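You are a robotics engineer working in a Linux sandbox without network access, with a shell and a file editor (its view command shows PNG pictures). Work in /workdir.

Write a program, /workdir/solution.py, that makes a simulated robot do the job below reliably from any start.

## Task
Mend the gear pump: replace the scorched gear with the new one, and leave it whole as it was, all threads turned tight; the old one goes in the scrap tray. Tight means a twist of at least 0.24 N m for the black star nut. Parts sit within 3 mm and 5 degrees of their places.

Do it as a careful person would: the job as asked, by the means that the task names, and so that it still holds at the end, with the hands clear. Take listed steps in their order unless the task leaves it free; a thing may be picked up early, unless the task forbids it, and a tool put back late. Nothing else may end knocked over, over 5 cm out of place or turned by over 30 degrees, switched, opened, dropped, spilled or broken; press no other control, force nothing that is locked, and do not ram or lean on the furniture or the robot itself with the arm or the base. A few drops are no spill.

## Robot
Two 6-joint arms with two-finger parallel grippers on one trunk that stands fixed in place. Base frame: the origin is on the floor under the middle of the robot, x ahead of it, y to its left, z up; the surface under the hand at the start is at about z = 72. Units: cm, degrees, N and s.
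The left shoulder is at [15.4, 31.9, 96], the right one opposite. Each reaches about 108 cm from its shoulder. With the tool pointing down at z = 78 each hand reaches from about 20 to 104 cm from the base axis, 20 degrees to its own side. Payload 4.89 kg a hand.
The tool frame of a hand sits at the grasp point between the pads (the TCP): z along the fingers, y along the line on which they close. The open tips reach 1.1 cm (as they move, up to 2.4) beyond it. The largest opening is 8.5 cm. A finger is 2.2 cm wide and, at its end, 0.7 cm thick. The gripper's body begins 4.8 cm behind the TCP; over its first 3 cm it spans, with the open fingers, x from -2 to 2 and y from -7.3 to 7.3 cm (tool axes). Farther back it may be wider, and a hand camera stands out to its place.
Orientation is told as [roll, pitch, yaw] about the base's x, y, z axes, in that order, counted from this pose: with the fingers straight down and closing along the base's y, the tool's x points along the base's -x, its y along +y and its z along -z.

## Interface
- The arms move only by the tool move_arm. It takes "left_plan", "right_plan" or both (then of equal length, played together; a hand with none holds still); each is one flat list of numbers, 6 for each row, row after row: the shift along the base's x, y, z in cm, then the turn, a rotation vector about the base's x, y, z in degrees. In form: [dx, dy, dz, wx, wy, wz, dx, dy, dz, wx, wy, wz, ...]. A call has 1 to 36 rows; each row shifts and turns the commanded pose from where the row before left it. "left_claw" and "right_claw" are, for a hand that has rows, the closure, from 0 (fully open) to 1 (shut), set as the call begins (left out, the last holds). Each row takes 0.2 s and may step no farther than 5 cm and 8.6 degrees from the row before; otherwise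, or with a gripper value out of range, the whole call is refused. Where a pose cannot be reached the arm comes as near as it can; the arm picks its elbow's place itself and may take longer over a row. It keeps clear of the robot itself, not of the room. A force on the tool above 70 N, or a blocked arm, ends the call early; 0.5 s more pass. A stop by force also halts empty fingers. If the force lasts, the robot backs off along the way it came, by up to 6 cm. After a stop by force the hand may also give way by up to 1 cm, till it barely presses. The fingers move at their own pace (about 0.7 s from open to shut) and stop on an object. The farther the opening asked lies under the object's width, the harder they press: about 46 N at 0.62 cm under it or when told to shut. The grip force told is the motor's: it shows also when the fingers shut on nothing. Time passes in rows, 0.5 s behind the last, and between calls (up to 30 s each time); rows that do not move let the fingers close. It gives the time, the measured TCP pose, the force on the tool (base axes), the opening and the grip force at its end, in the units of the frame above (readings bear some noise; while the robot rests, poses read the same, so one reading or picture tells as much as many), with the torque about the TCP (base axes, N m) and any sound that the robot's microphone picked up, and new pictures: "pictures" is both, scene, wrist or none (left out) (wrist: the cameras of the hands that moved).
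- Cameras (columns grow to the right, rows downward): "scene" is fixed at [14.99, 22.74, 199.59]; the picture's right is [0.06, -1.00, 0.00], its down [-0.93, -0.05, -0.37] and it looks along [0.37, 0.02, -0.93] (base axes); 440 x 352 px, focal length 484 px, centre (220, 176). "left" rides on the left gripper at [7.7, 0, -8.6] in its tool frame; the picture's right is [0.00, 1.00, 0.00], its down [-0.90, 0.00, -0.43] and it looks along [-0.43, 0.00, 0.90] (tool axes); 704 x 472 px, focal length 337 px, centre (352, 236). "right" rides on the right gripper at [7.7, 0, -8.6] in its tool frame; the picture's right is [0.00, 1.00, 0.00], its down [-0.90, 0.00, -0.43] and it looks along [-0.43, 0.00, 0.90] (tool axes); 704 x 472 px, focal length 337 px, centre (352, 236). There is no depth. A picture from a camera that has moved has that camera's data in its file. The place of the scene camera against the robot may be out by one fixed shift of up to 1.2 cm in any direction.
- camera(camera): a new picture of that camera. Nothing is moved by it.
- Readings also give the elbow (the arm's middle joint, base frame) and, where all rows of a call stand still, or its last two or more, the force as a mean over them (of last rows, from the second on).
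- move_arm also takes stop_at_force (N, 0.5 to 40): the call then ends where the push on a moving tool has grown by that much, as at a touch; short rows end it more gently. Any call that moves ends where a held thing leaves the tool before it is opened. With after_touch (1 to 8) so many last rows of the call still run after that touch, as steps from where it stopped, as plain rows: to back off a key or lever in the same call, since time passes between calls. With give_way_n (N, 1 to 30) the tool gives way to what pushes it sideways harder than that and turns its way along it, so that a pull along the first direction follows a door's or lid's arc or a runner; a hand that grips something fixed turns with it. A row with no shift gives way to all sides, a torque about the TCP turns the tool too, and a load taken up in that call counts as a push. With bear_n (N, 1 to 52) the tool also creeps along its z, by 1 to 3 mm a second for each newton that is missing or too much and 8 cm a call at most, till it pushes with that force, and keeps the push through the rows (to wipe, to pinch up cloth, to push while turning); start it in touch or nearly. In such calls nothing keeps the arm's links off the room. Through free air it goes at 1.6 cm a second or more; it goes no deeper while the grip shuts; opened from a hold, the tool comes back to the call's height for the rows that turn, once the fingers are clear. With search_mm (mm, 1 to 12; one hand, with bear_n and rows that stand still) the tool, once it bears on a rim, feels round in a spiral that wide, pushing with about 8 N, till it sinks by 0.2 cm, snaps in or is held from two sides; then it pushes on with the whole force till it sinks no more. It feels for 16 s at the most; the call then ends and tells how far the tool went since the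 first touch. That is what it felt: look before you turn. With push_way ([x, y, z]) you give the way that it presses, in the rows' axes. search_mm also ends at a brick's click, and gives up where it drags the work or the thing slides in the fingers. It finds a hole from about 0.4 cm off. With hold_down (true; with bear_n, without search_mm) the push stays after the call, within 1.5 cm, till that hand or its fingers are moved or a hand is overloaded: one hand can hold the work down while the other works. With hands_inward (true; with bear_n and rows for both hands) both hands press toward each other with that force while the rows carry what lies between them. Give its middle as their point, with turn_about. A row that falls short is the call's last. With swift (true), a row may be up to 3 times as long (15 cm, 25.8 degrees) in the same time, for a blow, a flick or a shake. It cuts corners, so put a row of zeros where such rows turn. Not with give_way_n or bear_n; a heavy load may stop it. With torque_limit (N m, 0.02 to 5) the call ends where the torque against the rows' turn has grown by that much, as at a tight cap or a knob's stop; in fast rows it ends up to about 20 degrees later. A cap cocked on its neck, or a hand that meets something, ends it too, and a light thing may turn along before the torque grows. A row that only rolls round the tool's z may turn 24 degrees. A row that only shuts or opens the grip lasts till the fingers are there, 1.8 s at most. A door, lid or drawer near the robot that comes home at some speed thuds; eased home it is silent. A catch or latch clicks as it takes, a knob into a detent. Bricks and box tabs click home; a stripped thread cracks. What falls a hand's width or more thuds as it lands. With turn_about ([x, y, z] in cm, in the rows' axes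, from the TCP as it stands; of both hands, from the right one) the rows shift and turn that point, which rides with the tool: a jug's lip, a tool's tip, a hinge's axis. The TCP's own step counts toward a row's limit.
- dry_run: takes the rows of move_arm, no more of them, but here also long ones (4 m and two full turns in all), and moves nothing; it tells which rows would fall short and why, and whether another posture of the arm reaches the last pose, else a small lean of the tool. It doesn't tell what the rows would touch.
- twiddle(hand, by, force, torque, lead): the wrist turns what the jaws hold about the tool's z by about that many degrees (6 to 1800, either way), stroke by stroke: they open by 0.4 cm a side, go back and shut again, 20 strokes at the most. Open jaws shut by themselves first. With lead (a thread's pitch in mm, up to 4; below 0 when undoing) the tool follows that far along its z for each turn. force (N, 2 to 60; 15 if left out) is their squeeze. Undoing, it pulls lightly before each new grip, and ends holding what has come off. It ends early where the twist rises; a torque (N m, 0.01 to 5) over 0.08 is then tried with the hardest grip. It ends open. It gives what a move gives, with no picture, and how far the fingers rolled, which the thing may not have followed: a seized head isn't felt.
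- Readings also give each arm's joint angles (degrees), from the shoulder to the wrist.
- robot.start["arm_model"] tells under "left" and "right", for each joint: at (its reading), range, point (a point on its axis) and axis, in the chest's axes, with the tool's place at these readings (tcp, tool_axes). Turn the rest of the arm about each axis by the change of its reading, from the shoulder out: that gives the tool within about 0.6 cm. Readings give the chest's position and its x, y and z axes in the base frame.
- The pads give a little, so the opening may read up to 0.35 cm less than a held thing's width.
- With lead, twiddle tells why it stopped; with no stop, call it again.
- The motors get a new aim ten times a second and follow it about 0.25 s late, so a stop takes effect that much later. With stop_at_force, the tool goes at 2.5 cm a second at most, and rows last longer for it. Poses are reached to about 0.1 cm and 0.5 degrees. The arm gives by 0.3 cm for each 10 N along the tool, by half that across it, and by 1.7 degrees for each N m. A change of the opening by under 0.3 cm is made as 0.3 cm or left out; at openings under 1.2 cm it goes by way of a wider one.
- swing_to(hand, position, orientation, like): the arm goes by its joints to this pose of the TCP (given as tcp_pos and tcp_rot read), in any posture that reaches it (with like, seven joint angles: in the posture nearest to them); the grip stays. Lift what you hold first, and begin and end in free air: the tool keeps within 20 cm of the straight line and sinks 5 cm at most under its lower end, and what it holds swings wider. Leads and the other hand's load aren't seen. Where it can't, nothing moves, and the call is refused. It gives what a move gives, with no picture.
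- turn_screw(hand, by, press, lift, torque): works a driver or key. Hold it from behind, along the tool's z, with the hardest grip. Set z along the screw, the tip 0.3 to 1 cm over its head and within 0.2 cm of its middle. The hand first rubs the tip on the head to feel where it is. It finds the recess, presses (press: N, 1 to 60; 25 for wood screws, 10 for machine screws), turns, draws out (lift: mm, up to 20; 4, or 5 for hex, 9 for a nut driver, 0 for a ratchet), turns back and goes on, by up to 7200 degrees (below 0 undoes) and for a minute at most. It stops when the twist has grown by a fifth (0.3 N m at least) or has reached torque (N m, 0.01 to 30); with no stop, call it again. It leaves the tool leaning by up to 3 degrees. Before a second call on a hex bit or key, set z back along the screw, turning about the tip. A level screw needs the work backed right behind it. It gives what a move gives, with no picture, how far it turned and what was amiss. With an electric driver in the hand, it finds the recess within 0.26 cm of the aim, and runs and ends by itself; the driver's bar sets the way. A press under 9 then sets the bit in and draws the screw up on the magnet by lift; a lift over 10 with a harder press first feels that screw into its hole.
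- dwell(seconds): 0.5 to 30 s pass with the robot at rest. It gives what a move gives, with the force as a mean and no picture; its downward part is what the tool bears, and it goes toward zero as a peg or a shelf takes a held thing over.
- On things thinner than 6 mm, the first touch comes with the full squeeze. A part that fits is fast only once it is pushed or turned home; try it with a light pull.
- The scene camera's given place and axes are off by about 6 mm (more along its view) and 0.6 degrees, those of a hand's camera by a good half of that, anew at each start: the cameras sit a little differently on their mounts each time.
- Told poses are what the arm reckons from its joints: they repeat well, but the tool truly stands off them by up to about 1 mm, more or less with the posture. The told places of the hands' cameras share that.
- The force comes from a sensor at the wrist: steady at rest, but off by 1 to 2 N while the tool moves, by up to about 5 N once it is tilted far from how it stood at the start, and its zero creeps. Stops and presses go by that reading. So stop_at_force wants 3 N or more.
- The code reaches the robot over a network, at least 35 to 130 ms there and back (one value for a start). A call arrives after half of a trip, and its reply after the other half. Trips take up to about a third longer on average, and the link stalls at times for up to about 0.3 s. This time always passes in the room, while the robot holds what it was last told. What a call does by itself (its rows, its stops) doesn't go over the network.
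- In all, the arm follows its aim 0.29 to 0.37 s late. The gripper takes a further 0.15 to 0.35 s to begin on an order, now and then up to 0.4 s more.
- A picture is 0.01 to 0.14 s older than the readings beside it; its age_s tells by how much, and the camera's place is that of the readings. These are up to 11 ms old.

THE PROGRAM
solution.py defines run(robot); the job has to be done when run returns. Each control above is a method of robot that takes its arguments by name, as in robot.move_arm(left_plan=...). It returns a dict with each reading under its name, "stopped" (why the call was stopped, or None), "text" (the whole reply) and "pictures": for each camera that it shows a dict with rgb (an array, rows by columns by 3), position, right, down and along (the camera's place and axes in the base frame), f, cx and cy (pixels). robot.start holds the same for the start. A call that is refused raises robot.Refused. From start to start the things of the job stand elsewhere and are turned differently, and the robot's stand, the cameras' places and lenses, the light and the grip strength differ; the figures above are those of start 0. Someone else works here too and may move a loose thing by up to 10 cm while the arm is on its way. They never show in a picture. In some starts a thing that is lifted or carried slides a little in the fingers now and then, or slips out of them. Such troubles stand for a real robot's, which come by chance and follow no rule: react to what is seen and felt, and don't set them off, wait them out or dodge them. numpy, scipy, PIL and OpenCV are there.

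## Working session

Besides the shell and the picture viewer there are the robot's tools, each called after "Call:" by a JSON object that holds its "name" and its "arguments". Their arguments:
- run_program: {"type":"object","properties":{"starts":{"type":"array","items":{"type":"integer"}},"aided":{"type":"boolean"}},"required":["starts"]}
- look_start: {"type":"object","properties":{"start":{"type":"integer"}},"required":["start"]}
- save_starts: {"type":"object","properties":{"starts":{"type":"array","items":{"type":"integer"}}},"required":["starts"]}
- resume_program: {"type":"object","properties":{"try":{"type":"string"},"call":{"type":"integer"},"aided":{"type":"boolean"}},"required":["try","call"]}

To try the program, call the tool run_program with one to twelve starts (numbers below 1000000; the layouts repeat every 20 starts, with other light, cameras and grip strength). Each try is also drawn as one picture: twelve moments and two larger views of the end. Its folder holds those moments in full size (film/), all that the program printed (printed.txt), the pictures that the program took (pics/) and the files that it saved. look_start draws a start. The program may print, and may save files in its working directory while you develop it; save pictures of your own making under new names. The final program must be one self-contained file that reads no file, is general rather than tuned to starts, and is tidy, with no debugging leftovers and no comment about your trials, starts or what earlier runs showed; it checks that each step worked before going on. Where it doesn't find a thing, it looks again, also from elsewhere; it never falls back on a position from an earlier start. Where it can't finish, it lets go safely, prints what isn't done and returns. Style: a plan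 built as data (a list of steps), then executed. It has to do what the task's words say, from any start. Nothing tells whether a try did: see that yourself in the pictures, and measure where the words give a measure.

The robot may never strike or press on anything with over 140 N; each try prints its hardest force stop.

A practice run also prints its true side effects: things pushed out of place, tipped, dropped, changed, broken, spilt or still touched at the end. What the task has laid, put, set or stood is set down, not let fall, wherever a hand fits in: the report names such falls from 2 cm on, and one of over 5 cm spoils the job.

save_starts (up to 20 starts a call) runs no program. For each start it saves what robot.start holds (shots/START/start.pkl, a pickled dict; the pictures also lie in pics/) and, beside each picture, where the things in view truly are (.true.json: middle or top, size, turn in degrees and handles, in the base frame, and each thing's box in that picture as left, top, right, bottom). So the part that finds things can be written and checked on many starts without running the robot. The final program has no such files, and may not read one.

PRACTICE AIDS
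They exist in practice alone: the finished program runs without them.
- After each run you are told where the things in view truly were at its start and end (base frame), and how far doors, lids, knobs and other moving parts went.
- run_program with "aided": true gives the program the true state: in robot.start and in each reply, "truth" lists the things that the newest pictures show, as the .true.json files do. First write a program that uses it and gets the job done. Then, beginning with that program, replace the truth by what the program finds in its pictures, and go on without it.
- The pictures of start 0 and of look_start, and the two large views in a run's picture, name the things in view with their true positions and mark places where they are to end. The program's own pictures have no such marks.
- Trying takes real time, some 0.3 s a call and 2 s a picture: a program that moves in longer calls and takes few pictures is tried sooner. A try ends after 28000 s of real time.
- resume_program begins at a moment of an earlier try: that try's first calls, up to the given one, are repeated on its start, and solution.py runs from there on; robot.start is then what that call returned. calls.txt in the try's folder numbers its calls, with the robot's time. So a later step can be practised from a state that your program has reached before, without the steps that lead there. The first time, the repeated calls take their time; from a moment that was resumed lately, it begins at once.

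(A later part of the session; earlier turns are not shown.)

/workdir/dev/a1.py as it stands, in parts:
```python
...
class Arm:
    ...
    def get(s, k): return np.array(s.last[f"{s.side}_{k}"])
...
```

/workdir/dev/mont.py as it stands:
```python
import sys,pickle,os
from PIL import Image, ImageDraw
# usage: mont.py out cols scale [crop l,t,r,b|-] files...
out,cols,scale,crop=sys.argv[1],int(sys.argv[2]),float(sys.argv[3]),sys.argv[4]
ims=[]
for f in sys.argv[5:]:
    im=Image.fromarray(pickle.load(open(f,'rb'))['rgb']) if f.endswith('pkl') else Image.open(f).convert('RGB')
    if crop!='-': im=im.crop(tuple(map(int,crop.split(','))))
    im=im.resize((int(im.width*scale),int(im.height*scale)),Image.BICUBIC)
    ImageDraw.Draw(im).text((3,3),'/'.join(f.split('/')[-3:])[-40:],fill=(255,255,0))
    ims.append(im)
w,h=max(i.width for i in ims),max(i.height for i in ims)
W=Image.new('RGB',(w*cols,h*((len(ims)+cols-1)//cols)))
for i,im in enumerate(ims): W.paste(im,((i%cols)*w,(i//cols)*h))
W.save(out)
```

View /workdir/view/m1.png

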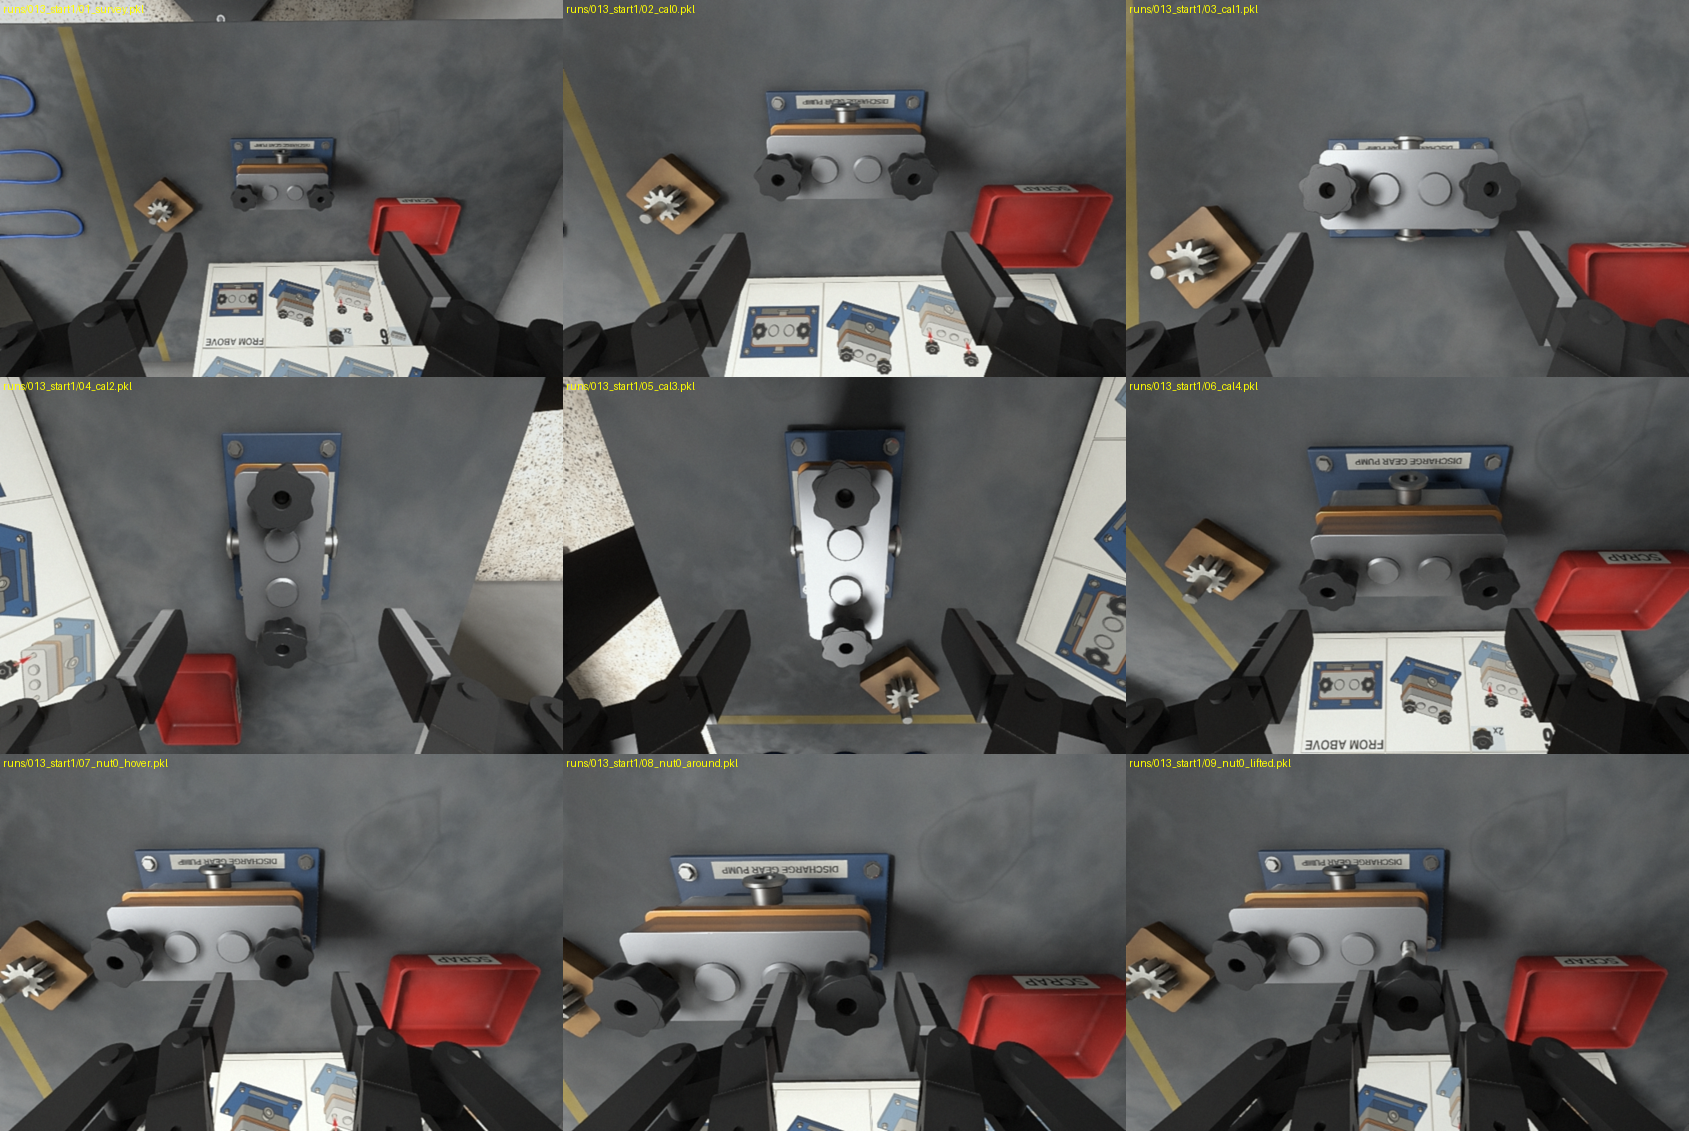

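View /workdir/view/m2.png

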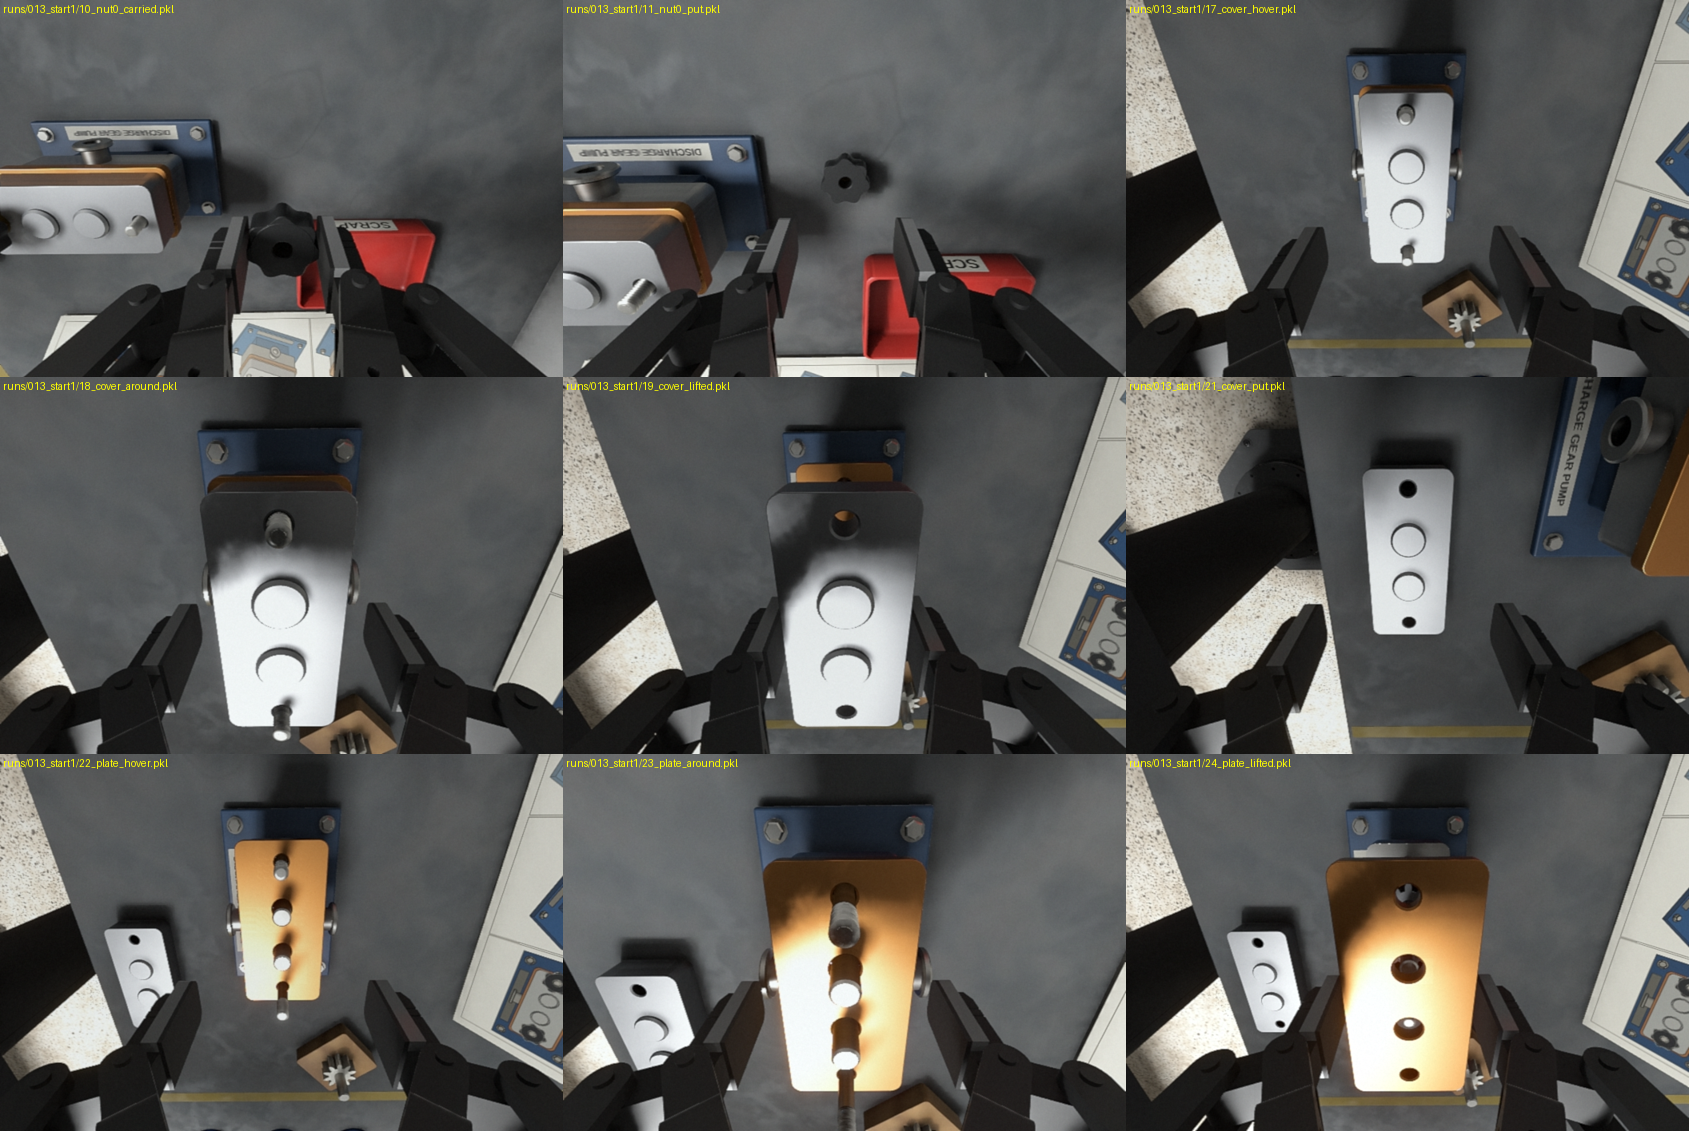

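View /workdir/view/m3.png

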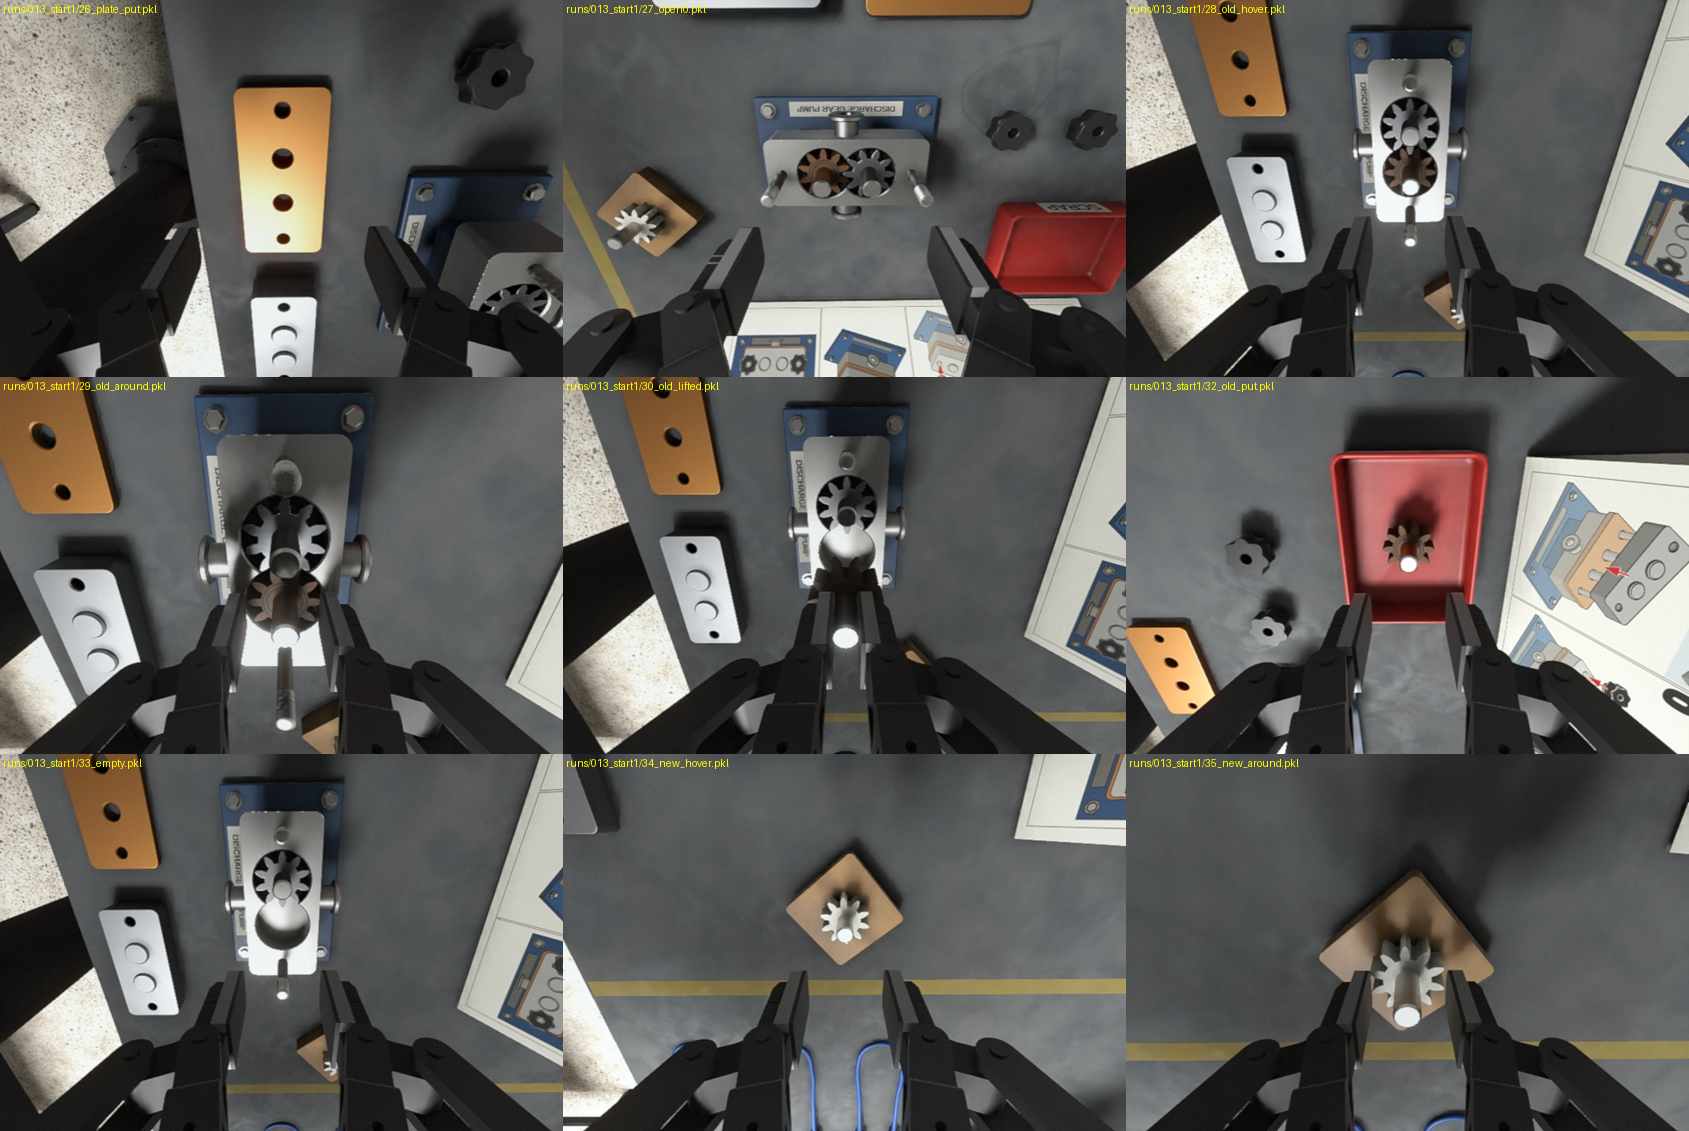

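View /workdir/view/m4.png

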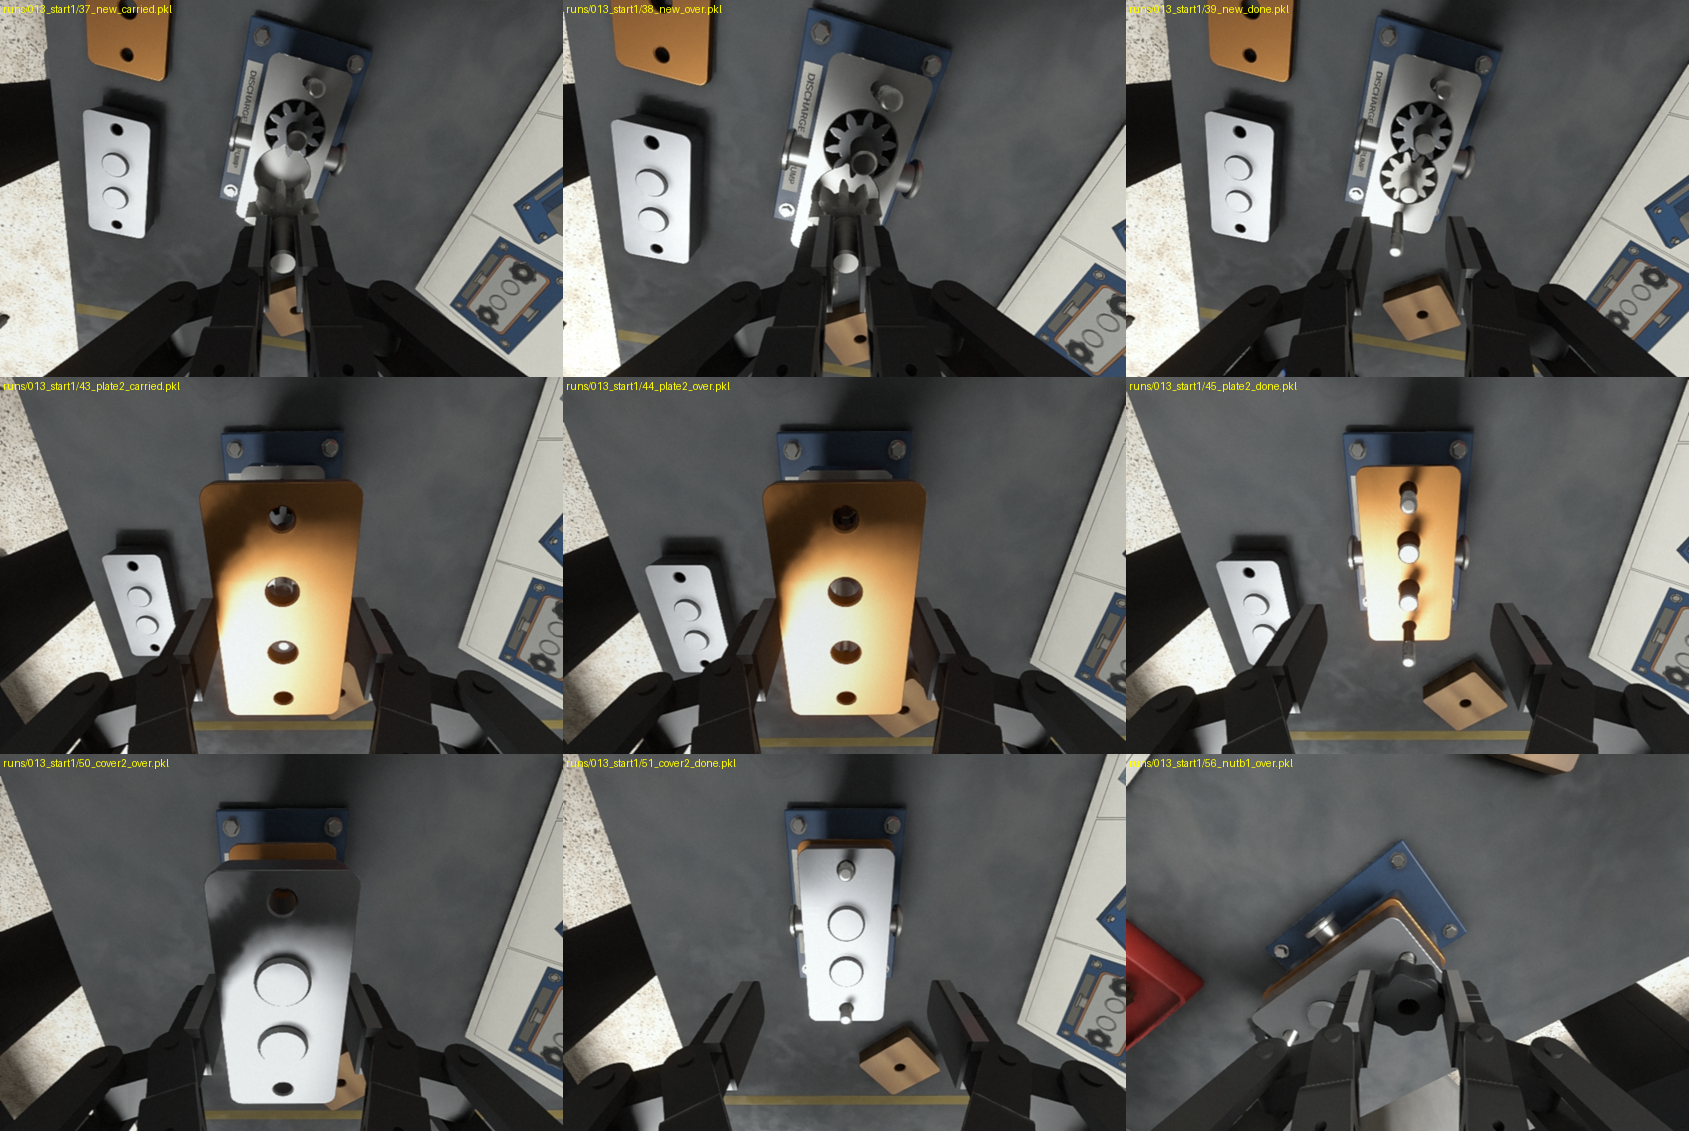

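```bash
cd /workdir && python - <<'E'
import pickle
p=pickle.load(open('runs/013_start1/27_open0.pkl','rb'))
print({k:(v if k not in('rgb','truth') else '') for k,v in p.items()})
for t in p['truth']: print(t)
E
python dev/mont.py view/m1.png 2 2.6 190,130,510,330 runs/013_start1/03_cal1.pkl runs/013_start3/03_cal1.pkl runs/013_start1/27_open0.pkl runs/013_start3/27_open0.pkl runs/013_start1/35_new_around.pkl runs/013_start3/35_new_around.pkl
```

```text
{'position': array([41.76, 19.9 , 96.64]), 'right': array([-0.0015,  1.    ,  0.0014]), 'down': array([9.042e-01, 7.000e-04, 4.271e-01]), 'along': array([ 0.4271,  0.0019, -0.9042]), 'f': 336.9, 'cx': 352.0, 'cy': 236.0, 'age_s': 0.091, 'rgb': '', 'truth': '', 'tcp': array([49.43, 19.93, 88.04]), 'rot': array([0. , 0.2, 0.1]), 'gap': array(7.48)}
{'name': 'steel drive gear', 'centre': [49.5, 21.6, 78.3], 'size': [3.8, 3.7, 5.0], 'yaw': -90.0, 'tilt': 0, 'foot_top_z': [75.8, 80.8]}
{'name': 'new gear', 'centre': [55.9, 0.5, 75.5], 'size': [3.8, 3.7, 5.0], 'yaw': -51.0, 'tilt': 0, 'foot_top_z': [73.0, 78.0]}
{'name': 'bronze wear plate', 'centre': [36.1, 27.5, 72.4], 'size': [12.0, 5.8, 0.8], 'yaw': -90.0, 'tilt': 0, 'foot_top_z': [72.0, 72.8]}
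{'name': 'gear pump cover', 'centre': [36.1, 12.5, 73.3], 'size': [11.6, 5.2, 2.6], 'yaw': -90.0, 'tilt': 0, 'foot_top_z': [72.0, 74.6]}
{'name': 'black star nut', 'centre': [47.5, 34.0, 73.0], 'size': [3.3, 3.2, 2.1], 'yaw': -167.0, 'tilt': 0, 'foot_top_z': [72.0, 74.1]}
{'name': 'black star nut', 'centre': [47.5, 41.0, 73.0], 'size': [3.3, 3.2, 2.1], 'yaw': -154.0, 'tilt': 0, 'foot_top_z': [72.0, 74.1]}
{'name': 'scorched gear', 'centre': [49.5, 18.4, 78.3], 'size': [3.8, 3.7, 5.0], 'yaw': -72.0, 'tilt': 0, 'foot_top_z': [75.8, 80.8]}
{'name': 'scrap', 'top': [60.0, 42.0, 72.4], 'size': [12.4, 9.4], 'yaw': -90.0}
{'name': 'wooden gear holder', 'centre': [55.9, 0.5, 72.9], 'size': [7.0, 7.0, 1.8], 'yaw': -51.0, 'tilt': 0, 'foot_top_z': [72.0, 73.8]}
{'name': 'scrap tray', 'centre': [60.0, 42.0, 73.5], 'size': [13.0, 10.0, 3.0], 'yaw': -90.0, 'tilt': 0, 'foot_top_z': [72.0, 75.0]}
{'name': 'gear pump leaflet', 'centre': [78.2, 27.2, 85.3], 'size': [42.0, 19.3, 26.5], 'yaw': -89.0, 'tilt': 0, 'foot_top_z': [72.0, 98.5]}
{'name': 'blue hose coupler', 'centre': [40.8, -33.2, 72.8], 'size': [1.6, 1.6, 4.8], 'yaw': -146.0, 'tilt': 90, 'foot_top_z': [72.0, 73.6]}
{'name': 'blue hose coupler', 'centre': [46.9, -33.2, 72.8], 'size': [1.6, 1.6, 4.8], 'yaw': -127.0, 'tilt': 90, 'foot_top_z': [72.0, 73.6]}
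{'name': 'blue hose coupler', 'centre': [51.5, -33.2, 72.8], 'size': [1.6, 1.6, 4.8], 'yaw': -146.0, 'tilt': 90, 'foot_top_z': [72.0, 73.6]}
{'name': 'blue hose coupler', 'centre': [57.6, -33.2, 72.8], 'size': [1.6, 1.6, 4.8], 'yaw': -127.0, 'tilt': 90, 'foot_top_z': [72.0, 73.6]}
{'name': 'thin blue hose', 'centre': [38.5, -22.7, 72.4], 'corners': [[36.5, -16.3, 72.3], [36.2, -31.0, 72.8], [40.8, -31.0, 72.8], [40.5, -16.4, 72.3]], 'top_z': 72.8}
```

View /workdir/view/m1.png

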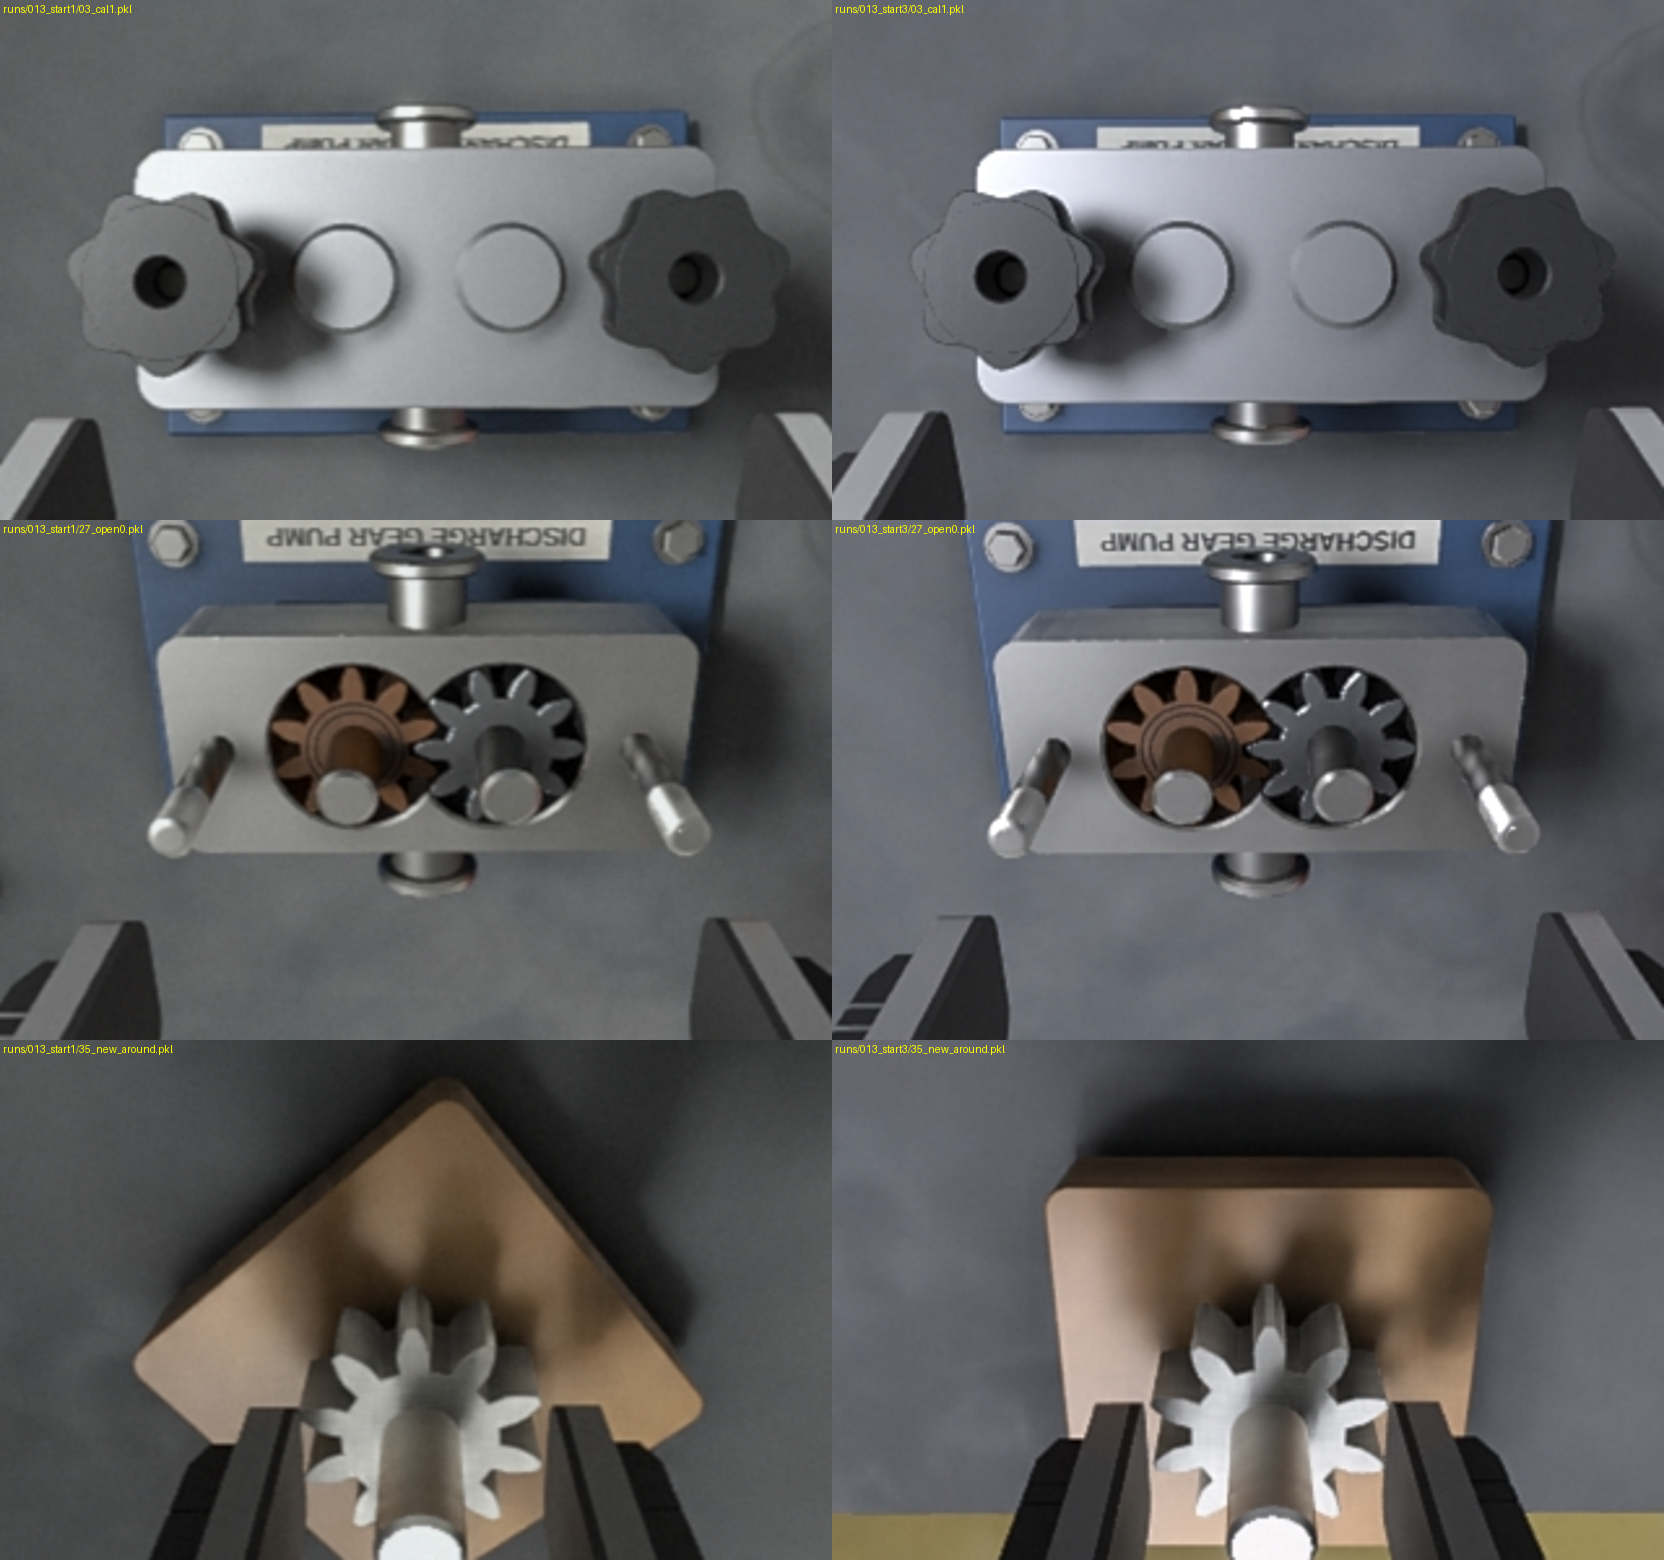

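```bash
mkdir -p /workdir/src && cd /workdir && cat > src/p1_shapes.py <<'E'
import cv2
import numpy as np
from scipy.spatial.transform import Rotation

# ---------------------------------------------------------------- poses

DOWN = np.diag([-1.0, 1.0, -1.0])


def pose(place, turn=(0, 0, 0)):
    """The 4 x 4 matrix of a place (cm) and a turn (roll, pitch, yaw in degrees)."""
    matrix = np.eye(4)
    matrix[:3, :3] = Rotation.from_euler("xyz", turn, degrees=True).as_matrix()
    matrix[:3, 3] = place
    return matrix


def upright(x, y, z, yaw=0.0):
    return pose((x, y, z), (0, 0, yaw))


def moved(matrix, points):
    return np.asarray(points, float) @ matrix[:3, :3].T + matrix[:3, 3]


def turn_of(matrix):
    return Rotation.from_matrix(matrix[:3, :3]).as_euler("xyz", degrees=True)


def tilt_of(matrix):
    return np.degrees(np.arccos(np.clip(matrix[2, 2], -1, 1)))


def wrap(angle, period=360.0):
    return (angle + period / 2) % period - period / 2


# ---------------------------------------------------------------- what the parts look like


def box(half_x, half_y, radius, x=0.0, y=0.0):
    """The outline of a rectangle with round corners."""
    arcs = []
    for quarter, (sx, sy) in enumerate([(1, 1), (-1, 1), (-1, -1), (1, -1)]):
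        a = (quarter + np.linspace(0, 1, 13)) * np.pi / 2
        arcs.append(np.c_[x + sx * (half_x - radius) + radius * np.cos(a),
                          y + sy * (half_y - radius) + radius * np.sin(a)])
    return np.vstack(arcs)


def ring(radius, x=0.0, y=0.0):
    return box(radius, radius, radius, x, y)


def toothed(count, profile):
    """The outline of a wheel from half a tooth, given as (degrees from its tip, radius)."""
    tooth = [(-a, r) for a, r in profile[:0:-1]] + list(profile)
    a, r = np.array([(a + 360 * k / count, r) for k in range(count) for a, r in tooth]).T
    return np.c_[r * np.cos(np.radians(a)), r * np.sin(np.radians(a))]


class Shape:
    """The edges of a thing, as points with directions, and the solids that may hide them.

    An outline is (closed line, height); a solid is (x, y, half x, half y, corner radius, bottom, top).
    The origin lies in the middle of the foot. The thing looks the same after a turn by its period.
    """

    def __init__(self, outlines, solids, period, step=0.15):
        points, along, group = [], [], []
        for k, (line, z) in enumerate(outlines):
            line = np.vstack([line, line[:1]])
            run = np.r_[0, np.cumsum(np.linalg.norm(np.diff(line, axis=0), axis=1))]
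            s = np.linspace(0, run[-1], max(16, int(run[-1] / step)), endpoint=False)
            here, ahead, behind = (np.c_[np.interp(u % run[-1], run, line[:, 0]),
                                         np.interp(u % run[-1], run, line[:, 1]), np.full(len(s), z)]
                                   for u in (s, s + 0.04, s - 0.04))
            points.append(here)
            along.append((ahead - behind) / np.linalg.norm(ahead - behind, axis=1)[:, None])
            group.append(np.full(len(s), k))
        self.points, self.along, self.group = np.vstack(points), np.vstack(along), np.concatenate(group)
        self.solids, self.period = solids, period


def hidden(points, eye, solids):
    """Which points a solid hides from the eye, all in the solids' frame."""
    covered = np.zeros(len(points), bool)
    ray = eye - points
    rise = np.where(np.abs(ray[:, 2]) < 1e-6, 1e-6, ray[:, 2])
    for x, y, half_x, half_y, radius, bottom, top in solids:
        for z in np.linspace(bottom, top, 2 + int((top - bottom) / 0.3)):
            t = (z - points[:, 2]) / rise
            q = np.abs(points[:, :2] + t[:, None] * ray[:, :2] - (x, y)) - (half_x - radius, half_y - radius)
            depth = radius - np.linalg.norm(np.maximum(q, 0), axis=1) - np.minimum(q.max(axis=1), 0)
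            covered |= (depth > 0.02) & (t * np.abs(rise) > 0.08) & (t < 1)
    return covered


def post(x, radius, bottom, top):
    return (x, 0, radius, radius, radius, bottom, top)

E
cat > src/p2_vision.py <<'E'
# ---------------------------------------------------------------- seeing


def finger_solids(gap):
    """The fingers and their links, in the tool's frame and with a margin."""
    tip = finger_reach(gap)
    return [solid for side in (-1, 1) for solid in (
        (0, side * (gap / 2 + 0.45), 1.25, 0.55, 0.05, tip - 4.0, tip + 0.1),
        (0, side * (gap / 2 + 1.0), 1.25, 1.0, 0.05, tip - 4.0, tip - 1.6),
        (0, side * (gap / 4 + 4.0), 2.1, 3.7 - gap / 4, 0.05, -8.0, tip - 3.6))]


def finger_reach(gap):
    """How far the finger tips stand beyond the TCP."""
    return float(np.interp(gap, [2.0, 3.3, 4.5, 5.8, 7.1, 8.5], [2.43, 2.33, 2.19, 1.94, 1.61, 1.1]))


class View:
    """A picture with its camera. The mount is the camera's error of place (cm) and turn (degrees)."""

    def __init__(self, picture, mount, tool=None, gap=None):
        self.rgb = np.asarray(picture["rgb"], np.float32)
        self.smooth = cv2.GaussianBlur(self.rgb, (0, 0), 0.7)
        self.focal = picture["f"]
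        self.centre = np.array([picture["cx"], picture["cy"]]) - 0.5
        self.told = np.eye(4)
        self.told[:3] = np.column_stack([picture[key] for key in ("right", "down", "along", "position")])
        self.tool, self.gap = tool, gap
        self.set_mount(mount)

    def set_mount(self, mount):
        self.camera = self.told @ pose(mount[:3], mount[3:])
        self.inverse = np.linalg.inv(self.camera)

    def project(self, points):
        q = moved(self.inverse, points)
        return self.centre + self.focal * q[..., :2] / np.maximum(q[..., 2:], 0.1)

    def on_plane(self, pixels, z):
        """Where the rays of these pixels meet the height z."""
        pixels = np.atleast_2d(pixels)
        rays = np.c_[(pixels - self.centre) / self.focal, np.ones(len(pixels))] @ self.camera[:3, :3].T
        eye = self.camera[:3, 3]
        return eye + rays * ((z - eye[2]) / np.minimum(rays[:, 2], -1e-3))[:, None]

    def sees(self, points, others=()):
        """Which points lie in the picture, behind neither a finger nor one of the (solids, pose) given."""
        pixels = self.project(points)
        seen = (pixels > 4).all(axis=1) & (pixels < np.array(self.rgb.shape[1::-1]) - 5).all(axis=1)
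        if self.tool is not None:
            others = [*others, (finger_solids(self.gap), self.tool)]
        for solids, frame in others:
            back = np.linalg.inv(frame)
            seen &= ~hidden(moved(back, points), moved(back, self.camera[:3, 3]), solids)
        return seen

    def colours(self, pixels):
        pixels = np.asarray(pixels, np.float32)
        flat = pixels.reshape(len(pixels), -1, 2)
        picked = cv2.remap(self.smooth, flat[..., 0], flat[..., 1], cv2.INTER_LINEAR, borderMode=cv2.BORDER_REPLICATE)
        return picked.reshape(*pixels.shape[:-1], 3)

    def edges(self, shape, where, reach, others=()):
        """For the visible points of a shape: index, normal, nearest edge within reach (px) and its weight."""
        points = moved(where, shape.points)
        index = np.flatnonzero(self.sees(points, [*others, (shape.solids, where)]))
        if len(index) == 0:
            return index, np.zeros((0, 2)), np.zeros((0, 2)), np.zeros(0)
        pixels = self.project(points[index])
        along = self.project(points[index] + 0.02 * shape.along[index] @ where[:3, :3].T) - pixels
        along /= np.linalg.norm(along, axis=1)[:, None] + 1e-9
        normal = np.c_[along[:, 1], -along[:, 0]]
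        steps = np.arange(-reach - 1.5, reach + 1.51, 0.5)
        patch = self.colours(pixels[:, None, None] + steps[None, :, None, None] * normal[:, None, None]
                             + np.array([-1.5, 0, 1.5])[None, None, :, None] * along[:, None, None])
        profile = patch.mean(axis=2)
        slope = np.linalg.norm(profile[:, 2:] - profile[:, :-2], axis=2)
        before, at, after = slope[:, :-2], slope[:, 1:-1], slope[:, 2:]
        contrast = at / (profile[:, 2:-2].mean(axis=2) + 40)
        strength = np.where((at >= before) & (at > after), contrast ** 2 / (contrast ** 2 + 0.07 ** 2), 0)
        offsets = steps[2:-2]
        best = (np.arange(len(index)), np.argmax(strength * np.exp(-0.5 * (offsets / reach) ** 2), axis=1))
        bend = np.minimum(before[best] - 2 * at[best] + after[best], -1e-6)
        shift = offsets[best[1]] + np.clip(0.25 * (before[best] - after[best]) / bend, -0.25, 0.25)
        return index, normal, pixels + shift[:, None] * normal, strength[best]

    def agreement(self, shape, where, others=()):
        """How well the picture bears out a shape at a pose: 0 to 1, and the share of it that is in sight."""
        index, normal, found, weight = self.edges(shape, where, 2.0, others)
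        if len(index) < 12:
            return 0.0, 0.0
        miss = ((self.project(moved(where, shape.points[index])) - found) * normal).sum(axis=1)
        return float(np.mean(weight * np.exp(-0.5 * miss ** 2))), len(index) / len(shape.points)


def refine(layout, guess, spread, reaches=(5, 3, 2, 1.5)):
    """Fit parameters to edges. layout(parameters) lists (view, shape, pose, hiding things)."""
    guess, spread = np.array(guess, float), np.array(spread, float)
    x = guess.copy()
    for reach in reaches:
        matches = [view.edges(shape, where, reach, others) for view, shape, where, others in layout(x)]
        weight = np.concatenate([match[3] for match in matches])

        def misses(parameters):
            return np.concatenate([
                ((view.project(moved(where, shape.points[index])) - found) * normal).sum(axis=1)
                for (view, shape, where, _), (index, normal, found, _) in zip(layout(parameters), matches)])

        miss = misses(x)
        slopes = np.column_stack([(misses(x + nudge) - miss) / 1e-3 for nudge in np.eye(len(x)) * 1e-3])
        change = np.zeros(len(x))
        for _ in range(6):
            trust = weight / (1 + ((miss + slopes @ change) / (0.35 * reach)) ** 2) ** 2
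            change = -np.linalg.solve((slopes.T * trust) @ slopes + np.diag(spread ** -2),
                                      (slopes.T * trust) @ miss + (x - guess) / spread ** 2)
        x += change
    return x


def search(view, shape, near, radius, yaws, others=(), cell=0.1, keep=3):
    """The best few poses of an upright shape within a radius of the pose near, turned by the yaws from it."""
    local = np.linalg.inv(near)
    shown = ~hidden(shape.points, moved(local, view.camera[:3, 3]), shape.solids)
    size = int(np.linalg.norm(shape.points[:, :2], axis=1).max() / cell) + 2
    half = size + int(radius / cell)
    gx, gy = np.meshgrid(*[np.arange(-half, half + 1) * cell] * 2)
    distance = np.linalg.norm(view.camera[:3, 3] - near[:3, 3])
    blurred = cv2.GaussianBlur(view.rgb, (0, 0), max(0.6, 0.5 * cell * view.focal / distance))
    scores = 0
    for z in np.unique(shape.points[shown, 2]):
        plane = moved(near, np.dstack([gx, gy, np.full_like(gx, z)]))
        pixels = view.project(plane).astype(np.float32)
        flat = cv2.remap(blurred, pixels[..., 0], pixels[..., 1], cv2.INTER_LINEAR, borderMode=cv2.BORDER_REPLICATE)
        slope = (cv2.Sobel(flat, -1, 1, 0) + 1j * cv2.Sobel(flat, -1, 0, 1)) / (flat.mean(axis=2, keepdims=True) + 40)
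        field = (slope ** 2).sum(axis=2)
        field /= np.abs(field) + 0.5
        coarse = plane[::4, ::4]
        free = view.sees(coarse.reshape(-1, 3), others).reshape(coarse.shape[:2]).astype(np.float32)
        field *= cv2.resize(free, field.shape)
        field = cv2.GaussianBlur(np.dstack([field.real, field.imag]).astype(np.float32), (0, 0), 0.7)
        level = shown & (shape.points[:, 2] == z)
        maps = []
        for yaw in yaws:
            turn = np.exp(1j * np.radians(yaw))
            spots = (shape.points[level, 0] + 1j * shape.points[level, 1]) * turn / cell
            normals = -((shape.along[level, 0] + 1j * shape.along[level, 1]) * turn) ** 2
            stamp = np.zeros((2 * size + 1, 2 * size + 1, 2), np.float32)
            np.add.at(stamp, (np.rint(spots.imag).astype(int) + size, np.rint(spots.real).astype(int) + size),
                      np.c_[normals.real, normals.imag])
            maps.append(cv2.matchTemplate(field, stamp, cv2.TM_CCORR))
        scores = scores + np.array(maps)
    best, poses = scores.max(axis=0), []
    for _ in range(keep):
        row, column = np.unravel_index(np.argmax(best), best.shape)
        yaw = yaws[np.argmax(scores[:, row, column])]
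        poses.append(near @ upright((column - half + size) * cell, (row - half + size) * cell, 0, yaw))
        cv2.circle(best, (int(column), int(row)), 4, -1e9, -1)
    return poses

E
cat > dev/vt.py <<'E'
import sys,pickle,glob,time
import numpy as np
np.set_printoptions(suppress=True, precision=3, linewidth=200)
for f in ('p1_shapes','p1b_parts','p2_vision'):
    try: exec(open(f'/workdir/src/{f}.py').read())
    except FileNotFoundError: pass
from PIL import Image, ImageDraw
def load(f,mount=np.zeros(6)):
    p=pickle.load(open(glob.glob(f)[0],'rb'))
    tool=pose(p['tcp'],p['rot']); tool[:3,:3]=tool[:3,:3]@DOWN
    v=View(p,mount,tool,float(p['gap'])); v.truth=p.get('truth'); v.name=glob.glob(f)[0]
    return v
def tru(v,name,near=None):
    c=[t for t in v.truth if t['name']==name and 'centre' in t]
    if not c: return None
    if near is not None: c.sort(key=lambda t:np.linalg.norm(np.subtract(t['centre'][:2],near[:2])))
    t=c[0]; return upright(t['centre'][0],t['centre'][1],t['foot_top_z'][0],t['yaw'])
def overlay(v,items,scale=3,crop=None,pad=25):
    im=Image.fromarray(np.clip(255*(v.rgb/255)**.8,0,255).astype(np.uint8)).resize((v.rgb.shape[1]*scale,v.rgb.shape[0]*scale),Image.BICUBIC)
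    d=ImageDraw.Draw(im); allp=[]
    for it in items:
        shape,where=it[:2]; others=it[2] if len(it)>2 else ()
        P=moved(where,shape.points); s=v.sees(P,[*others,(shape.solids,where)]); px=(v.project(P)+.5)*scale; allp.append(px[s])
        for (x,y),k in zip(px,s):
            if k: d.ellipse([x-1,y-1,x+1,y+1],fill=(0,255,0))
    if crop is None:
        a=np.vstack(allp)
        if len(a): crop=(*(a.min(0)-pad),*(a.max(0)+pad))
    else: crop=[c*scale for c in crop]
    if crop is not None: im=im.crop([int(c) for c in crop])
    ImageDraw.Draw(im).text((3,3),v.name[-36:],fill=(255,255,0))
    return im
def sheet(ims,out,cols=3,cell=(560,460)):
    W=Image.new('RGB',(cell[0]*cols,cell[1]*((len(ims)+cols-1)//cols)))
    for i,im in enumerate(ims):
        s=min(cell[0]/im.width,cell[1]/im.height); W.paste(im.resize((int(im.width*s),int(im.height*s)),Image.LANCZOS),((i%cols)*cell[0],(i//cols)*cell[1]))
    W.save('/workdir/view/'+out)
def ortho(v,where,z,hx,hy,ppc=100):
    gx,gy=np.meshgrid(np.arange(-hx*ppc,hx*ppc+1)/ppc,np.arange(-hy*ppc,hy*ppc+1)/ppc)
    px=v.project(moved(where,np.dstack([gx,gy,np.full_like(gx,z)]))).astype(np.float32)
    im=Image.fromarray(np.clip(255*(np.maximum(cv2.remap(v.rgb,px[...,0],px[...,1],cv2.INTER_CUBIC),0)/255)**.8,0,255).astype(np.uint8)); d=ImageDraw.Draw(im)
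    for x in np.arange(-int(hx),int(hx)+.1,1):
        for y in np.arange(-int(hy),int(hy)+.1,1):
            u,w=(x+hx)*ppc,(y+hy)*ppc; d.ellipse([u-1.5,w-1.5,u+1.5,w+1.5],fill=(255,0,0) if x or y else (0,255,0))
    return im
E
cat > dev/t1.py <<'E'
exec(open('/workdir/dev/vt.py').read())
# rough calibration on cover+base with truth pose
def whole(p=(6.8,4.5,.8,5.8,2.6,.7,.9,.45)):
    return Shape([(box(p[0],p[1],.05),p[2]),(box(p[3],p[4],p[5]),9.2),(ring(p[6],-1.65),9.6),(ring(p[6],1.65),9.6),(ring(p[7],-4.7),11.3),(ring(p[7],4.7),11.3)],
      [(0,0,5.6,2.5,.7,.8,6.2),(0,0,6,2.9,.7,6.2,7),(0,0,5.8,2.6,.7,7,9.2),post(-4.7,1.7,10,11.3),post(4.7,1.7,10,11.3),(0,0,1.2,4.2,.2,3.5,5.5)],180)
S=whole()
for s in (1,3):
    V=[load(f'runs/013_start{s}/0{k}_*') for k in range(2,7)]
    c=tru(V[0],'gear pump cover'); c[2,3]=72
    for v in V:
        t=time.time(); r=search(v,S,c,1.5,[-3,0,3]); print(s,v.name,r[0][:3,3]-c[:3,3],v.agreement(S,r[0]),time.time()-t)
    def lay(x):
        for v in V: v.set_mount(x[:6])
        return [(v,S,upright(*x[6:10]),()) for v in V]
    t=time.time();x=refine(lay,[0]*6+[*c[:3,3],-90],[.3]*3+[.4]*3+[1,1,1,3],(12,8,5,3,2,1.5)); print(x,time.time()-t,[v.agreement(S,upright(*x[6:10])) for v,*_ in lay(x)])
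    np.save(f'view/mount{s}.npy',x)
    if s==1: sheet([overlay(v,[(S,upright(*x[6:10]))]) for v in V],'m1.png')
E
python dev/t1.py
```

```text
1 runs/013_start1/02_cal0.pkl [-0.2  0.1  0. ] (0.5993183408133359, 0.6208) 0.14014482498168945
1 runs/013_start1/03_cal1.pkl [-0.1  0.   0. ] (0.4930027088157784, 0.6992) 0.1364152431488037
1 runs/013_start1/04_cal2.pkl [ 0.  -0.2  0. ] (0.36840384385443337, 0.7632) 0.13713788986206055
1 runs/013_start1/05_cal3.pkl [0.  0.2 0. ] (0.4323845295553423, 0.7648) 0.1353168487548828
1 runs/013_start1/06_cal4.pkl [-0.3  0.   0. ] (0.46093343269552717, 0.648) 0.13757658004760742
[ -0.114   0.234   0.307   0.371   0.245   0.163  49.492  19.989  71.896 -89.744] 0.3855729103088379 [(0.6634147092192321, 0.6192), (0.6290760573947177, 0.6976), (0.4923446443539332, 0.7632), (0.5199352306404966, 0.7632), (0.5899625533358169, 0.6464)]
3 runs/013_start3/02_cal0.pkl [-0.1  0.1  0. ] (0.4872361396214298, 0.6224) 0.13627886772155762
3 runs/013_start3/03_cal1.pkl [-0.1  0.1  0. ] (0.49234490779082946, 0.696) 0.13374853134155273
3 runs/013_start3/04_cal2.pkl [-0.1 -0.2  0. ] (0.42637127638563155, 0.7616) 0.136674165725708
3 runs/013_start3/05_cal3.pkl [0.2 0.2 0. ] (0.4634231139979034, 0.7648) 0.13714361190795898
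3 runs/013_start3/06_cal4.pkl [-0.2  0.1  0. ] (0.4694041116100438, 0.6464) 0.13619160652160645
[ -0.388   0.313   0.046   0.611   0.761   0.395  59.527  24.979  71.946 -89.86 ] 0.3842947483062744 [(0.5708024662138984, 0.6208), (0.6203716523796475, 0.6992), (0.5562082746320899, 0.7616), (0.5722683913152623, 0.7664), (0.507115156728022, 0.6448)]
```

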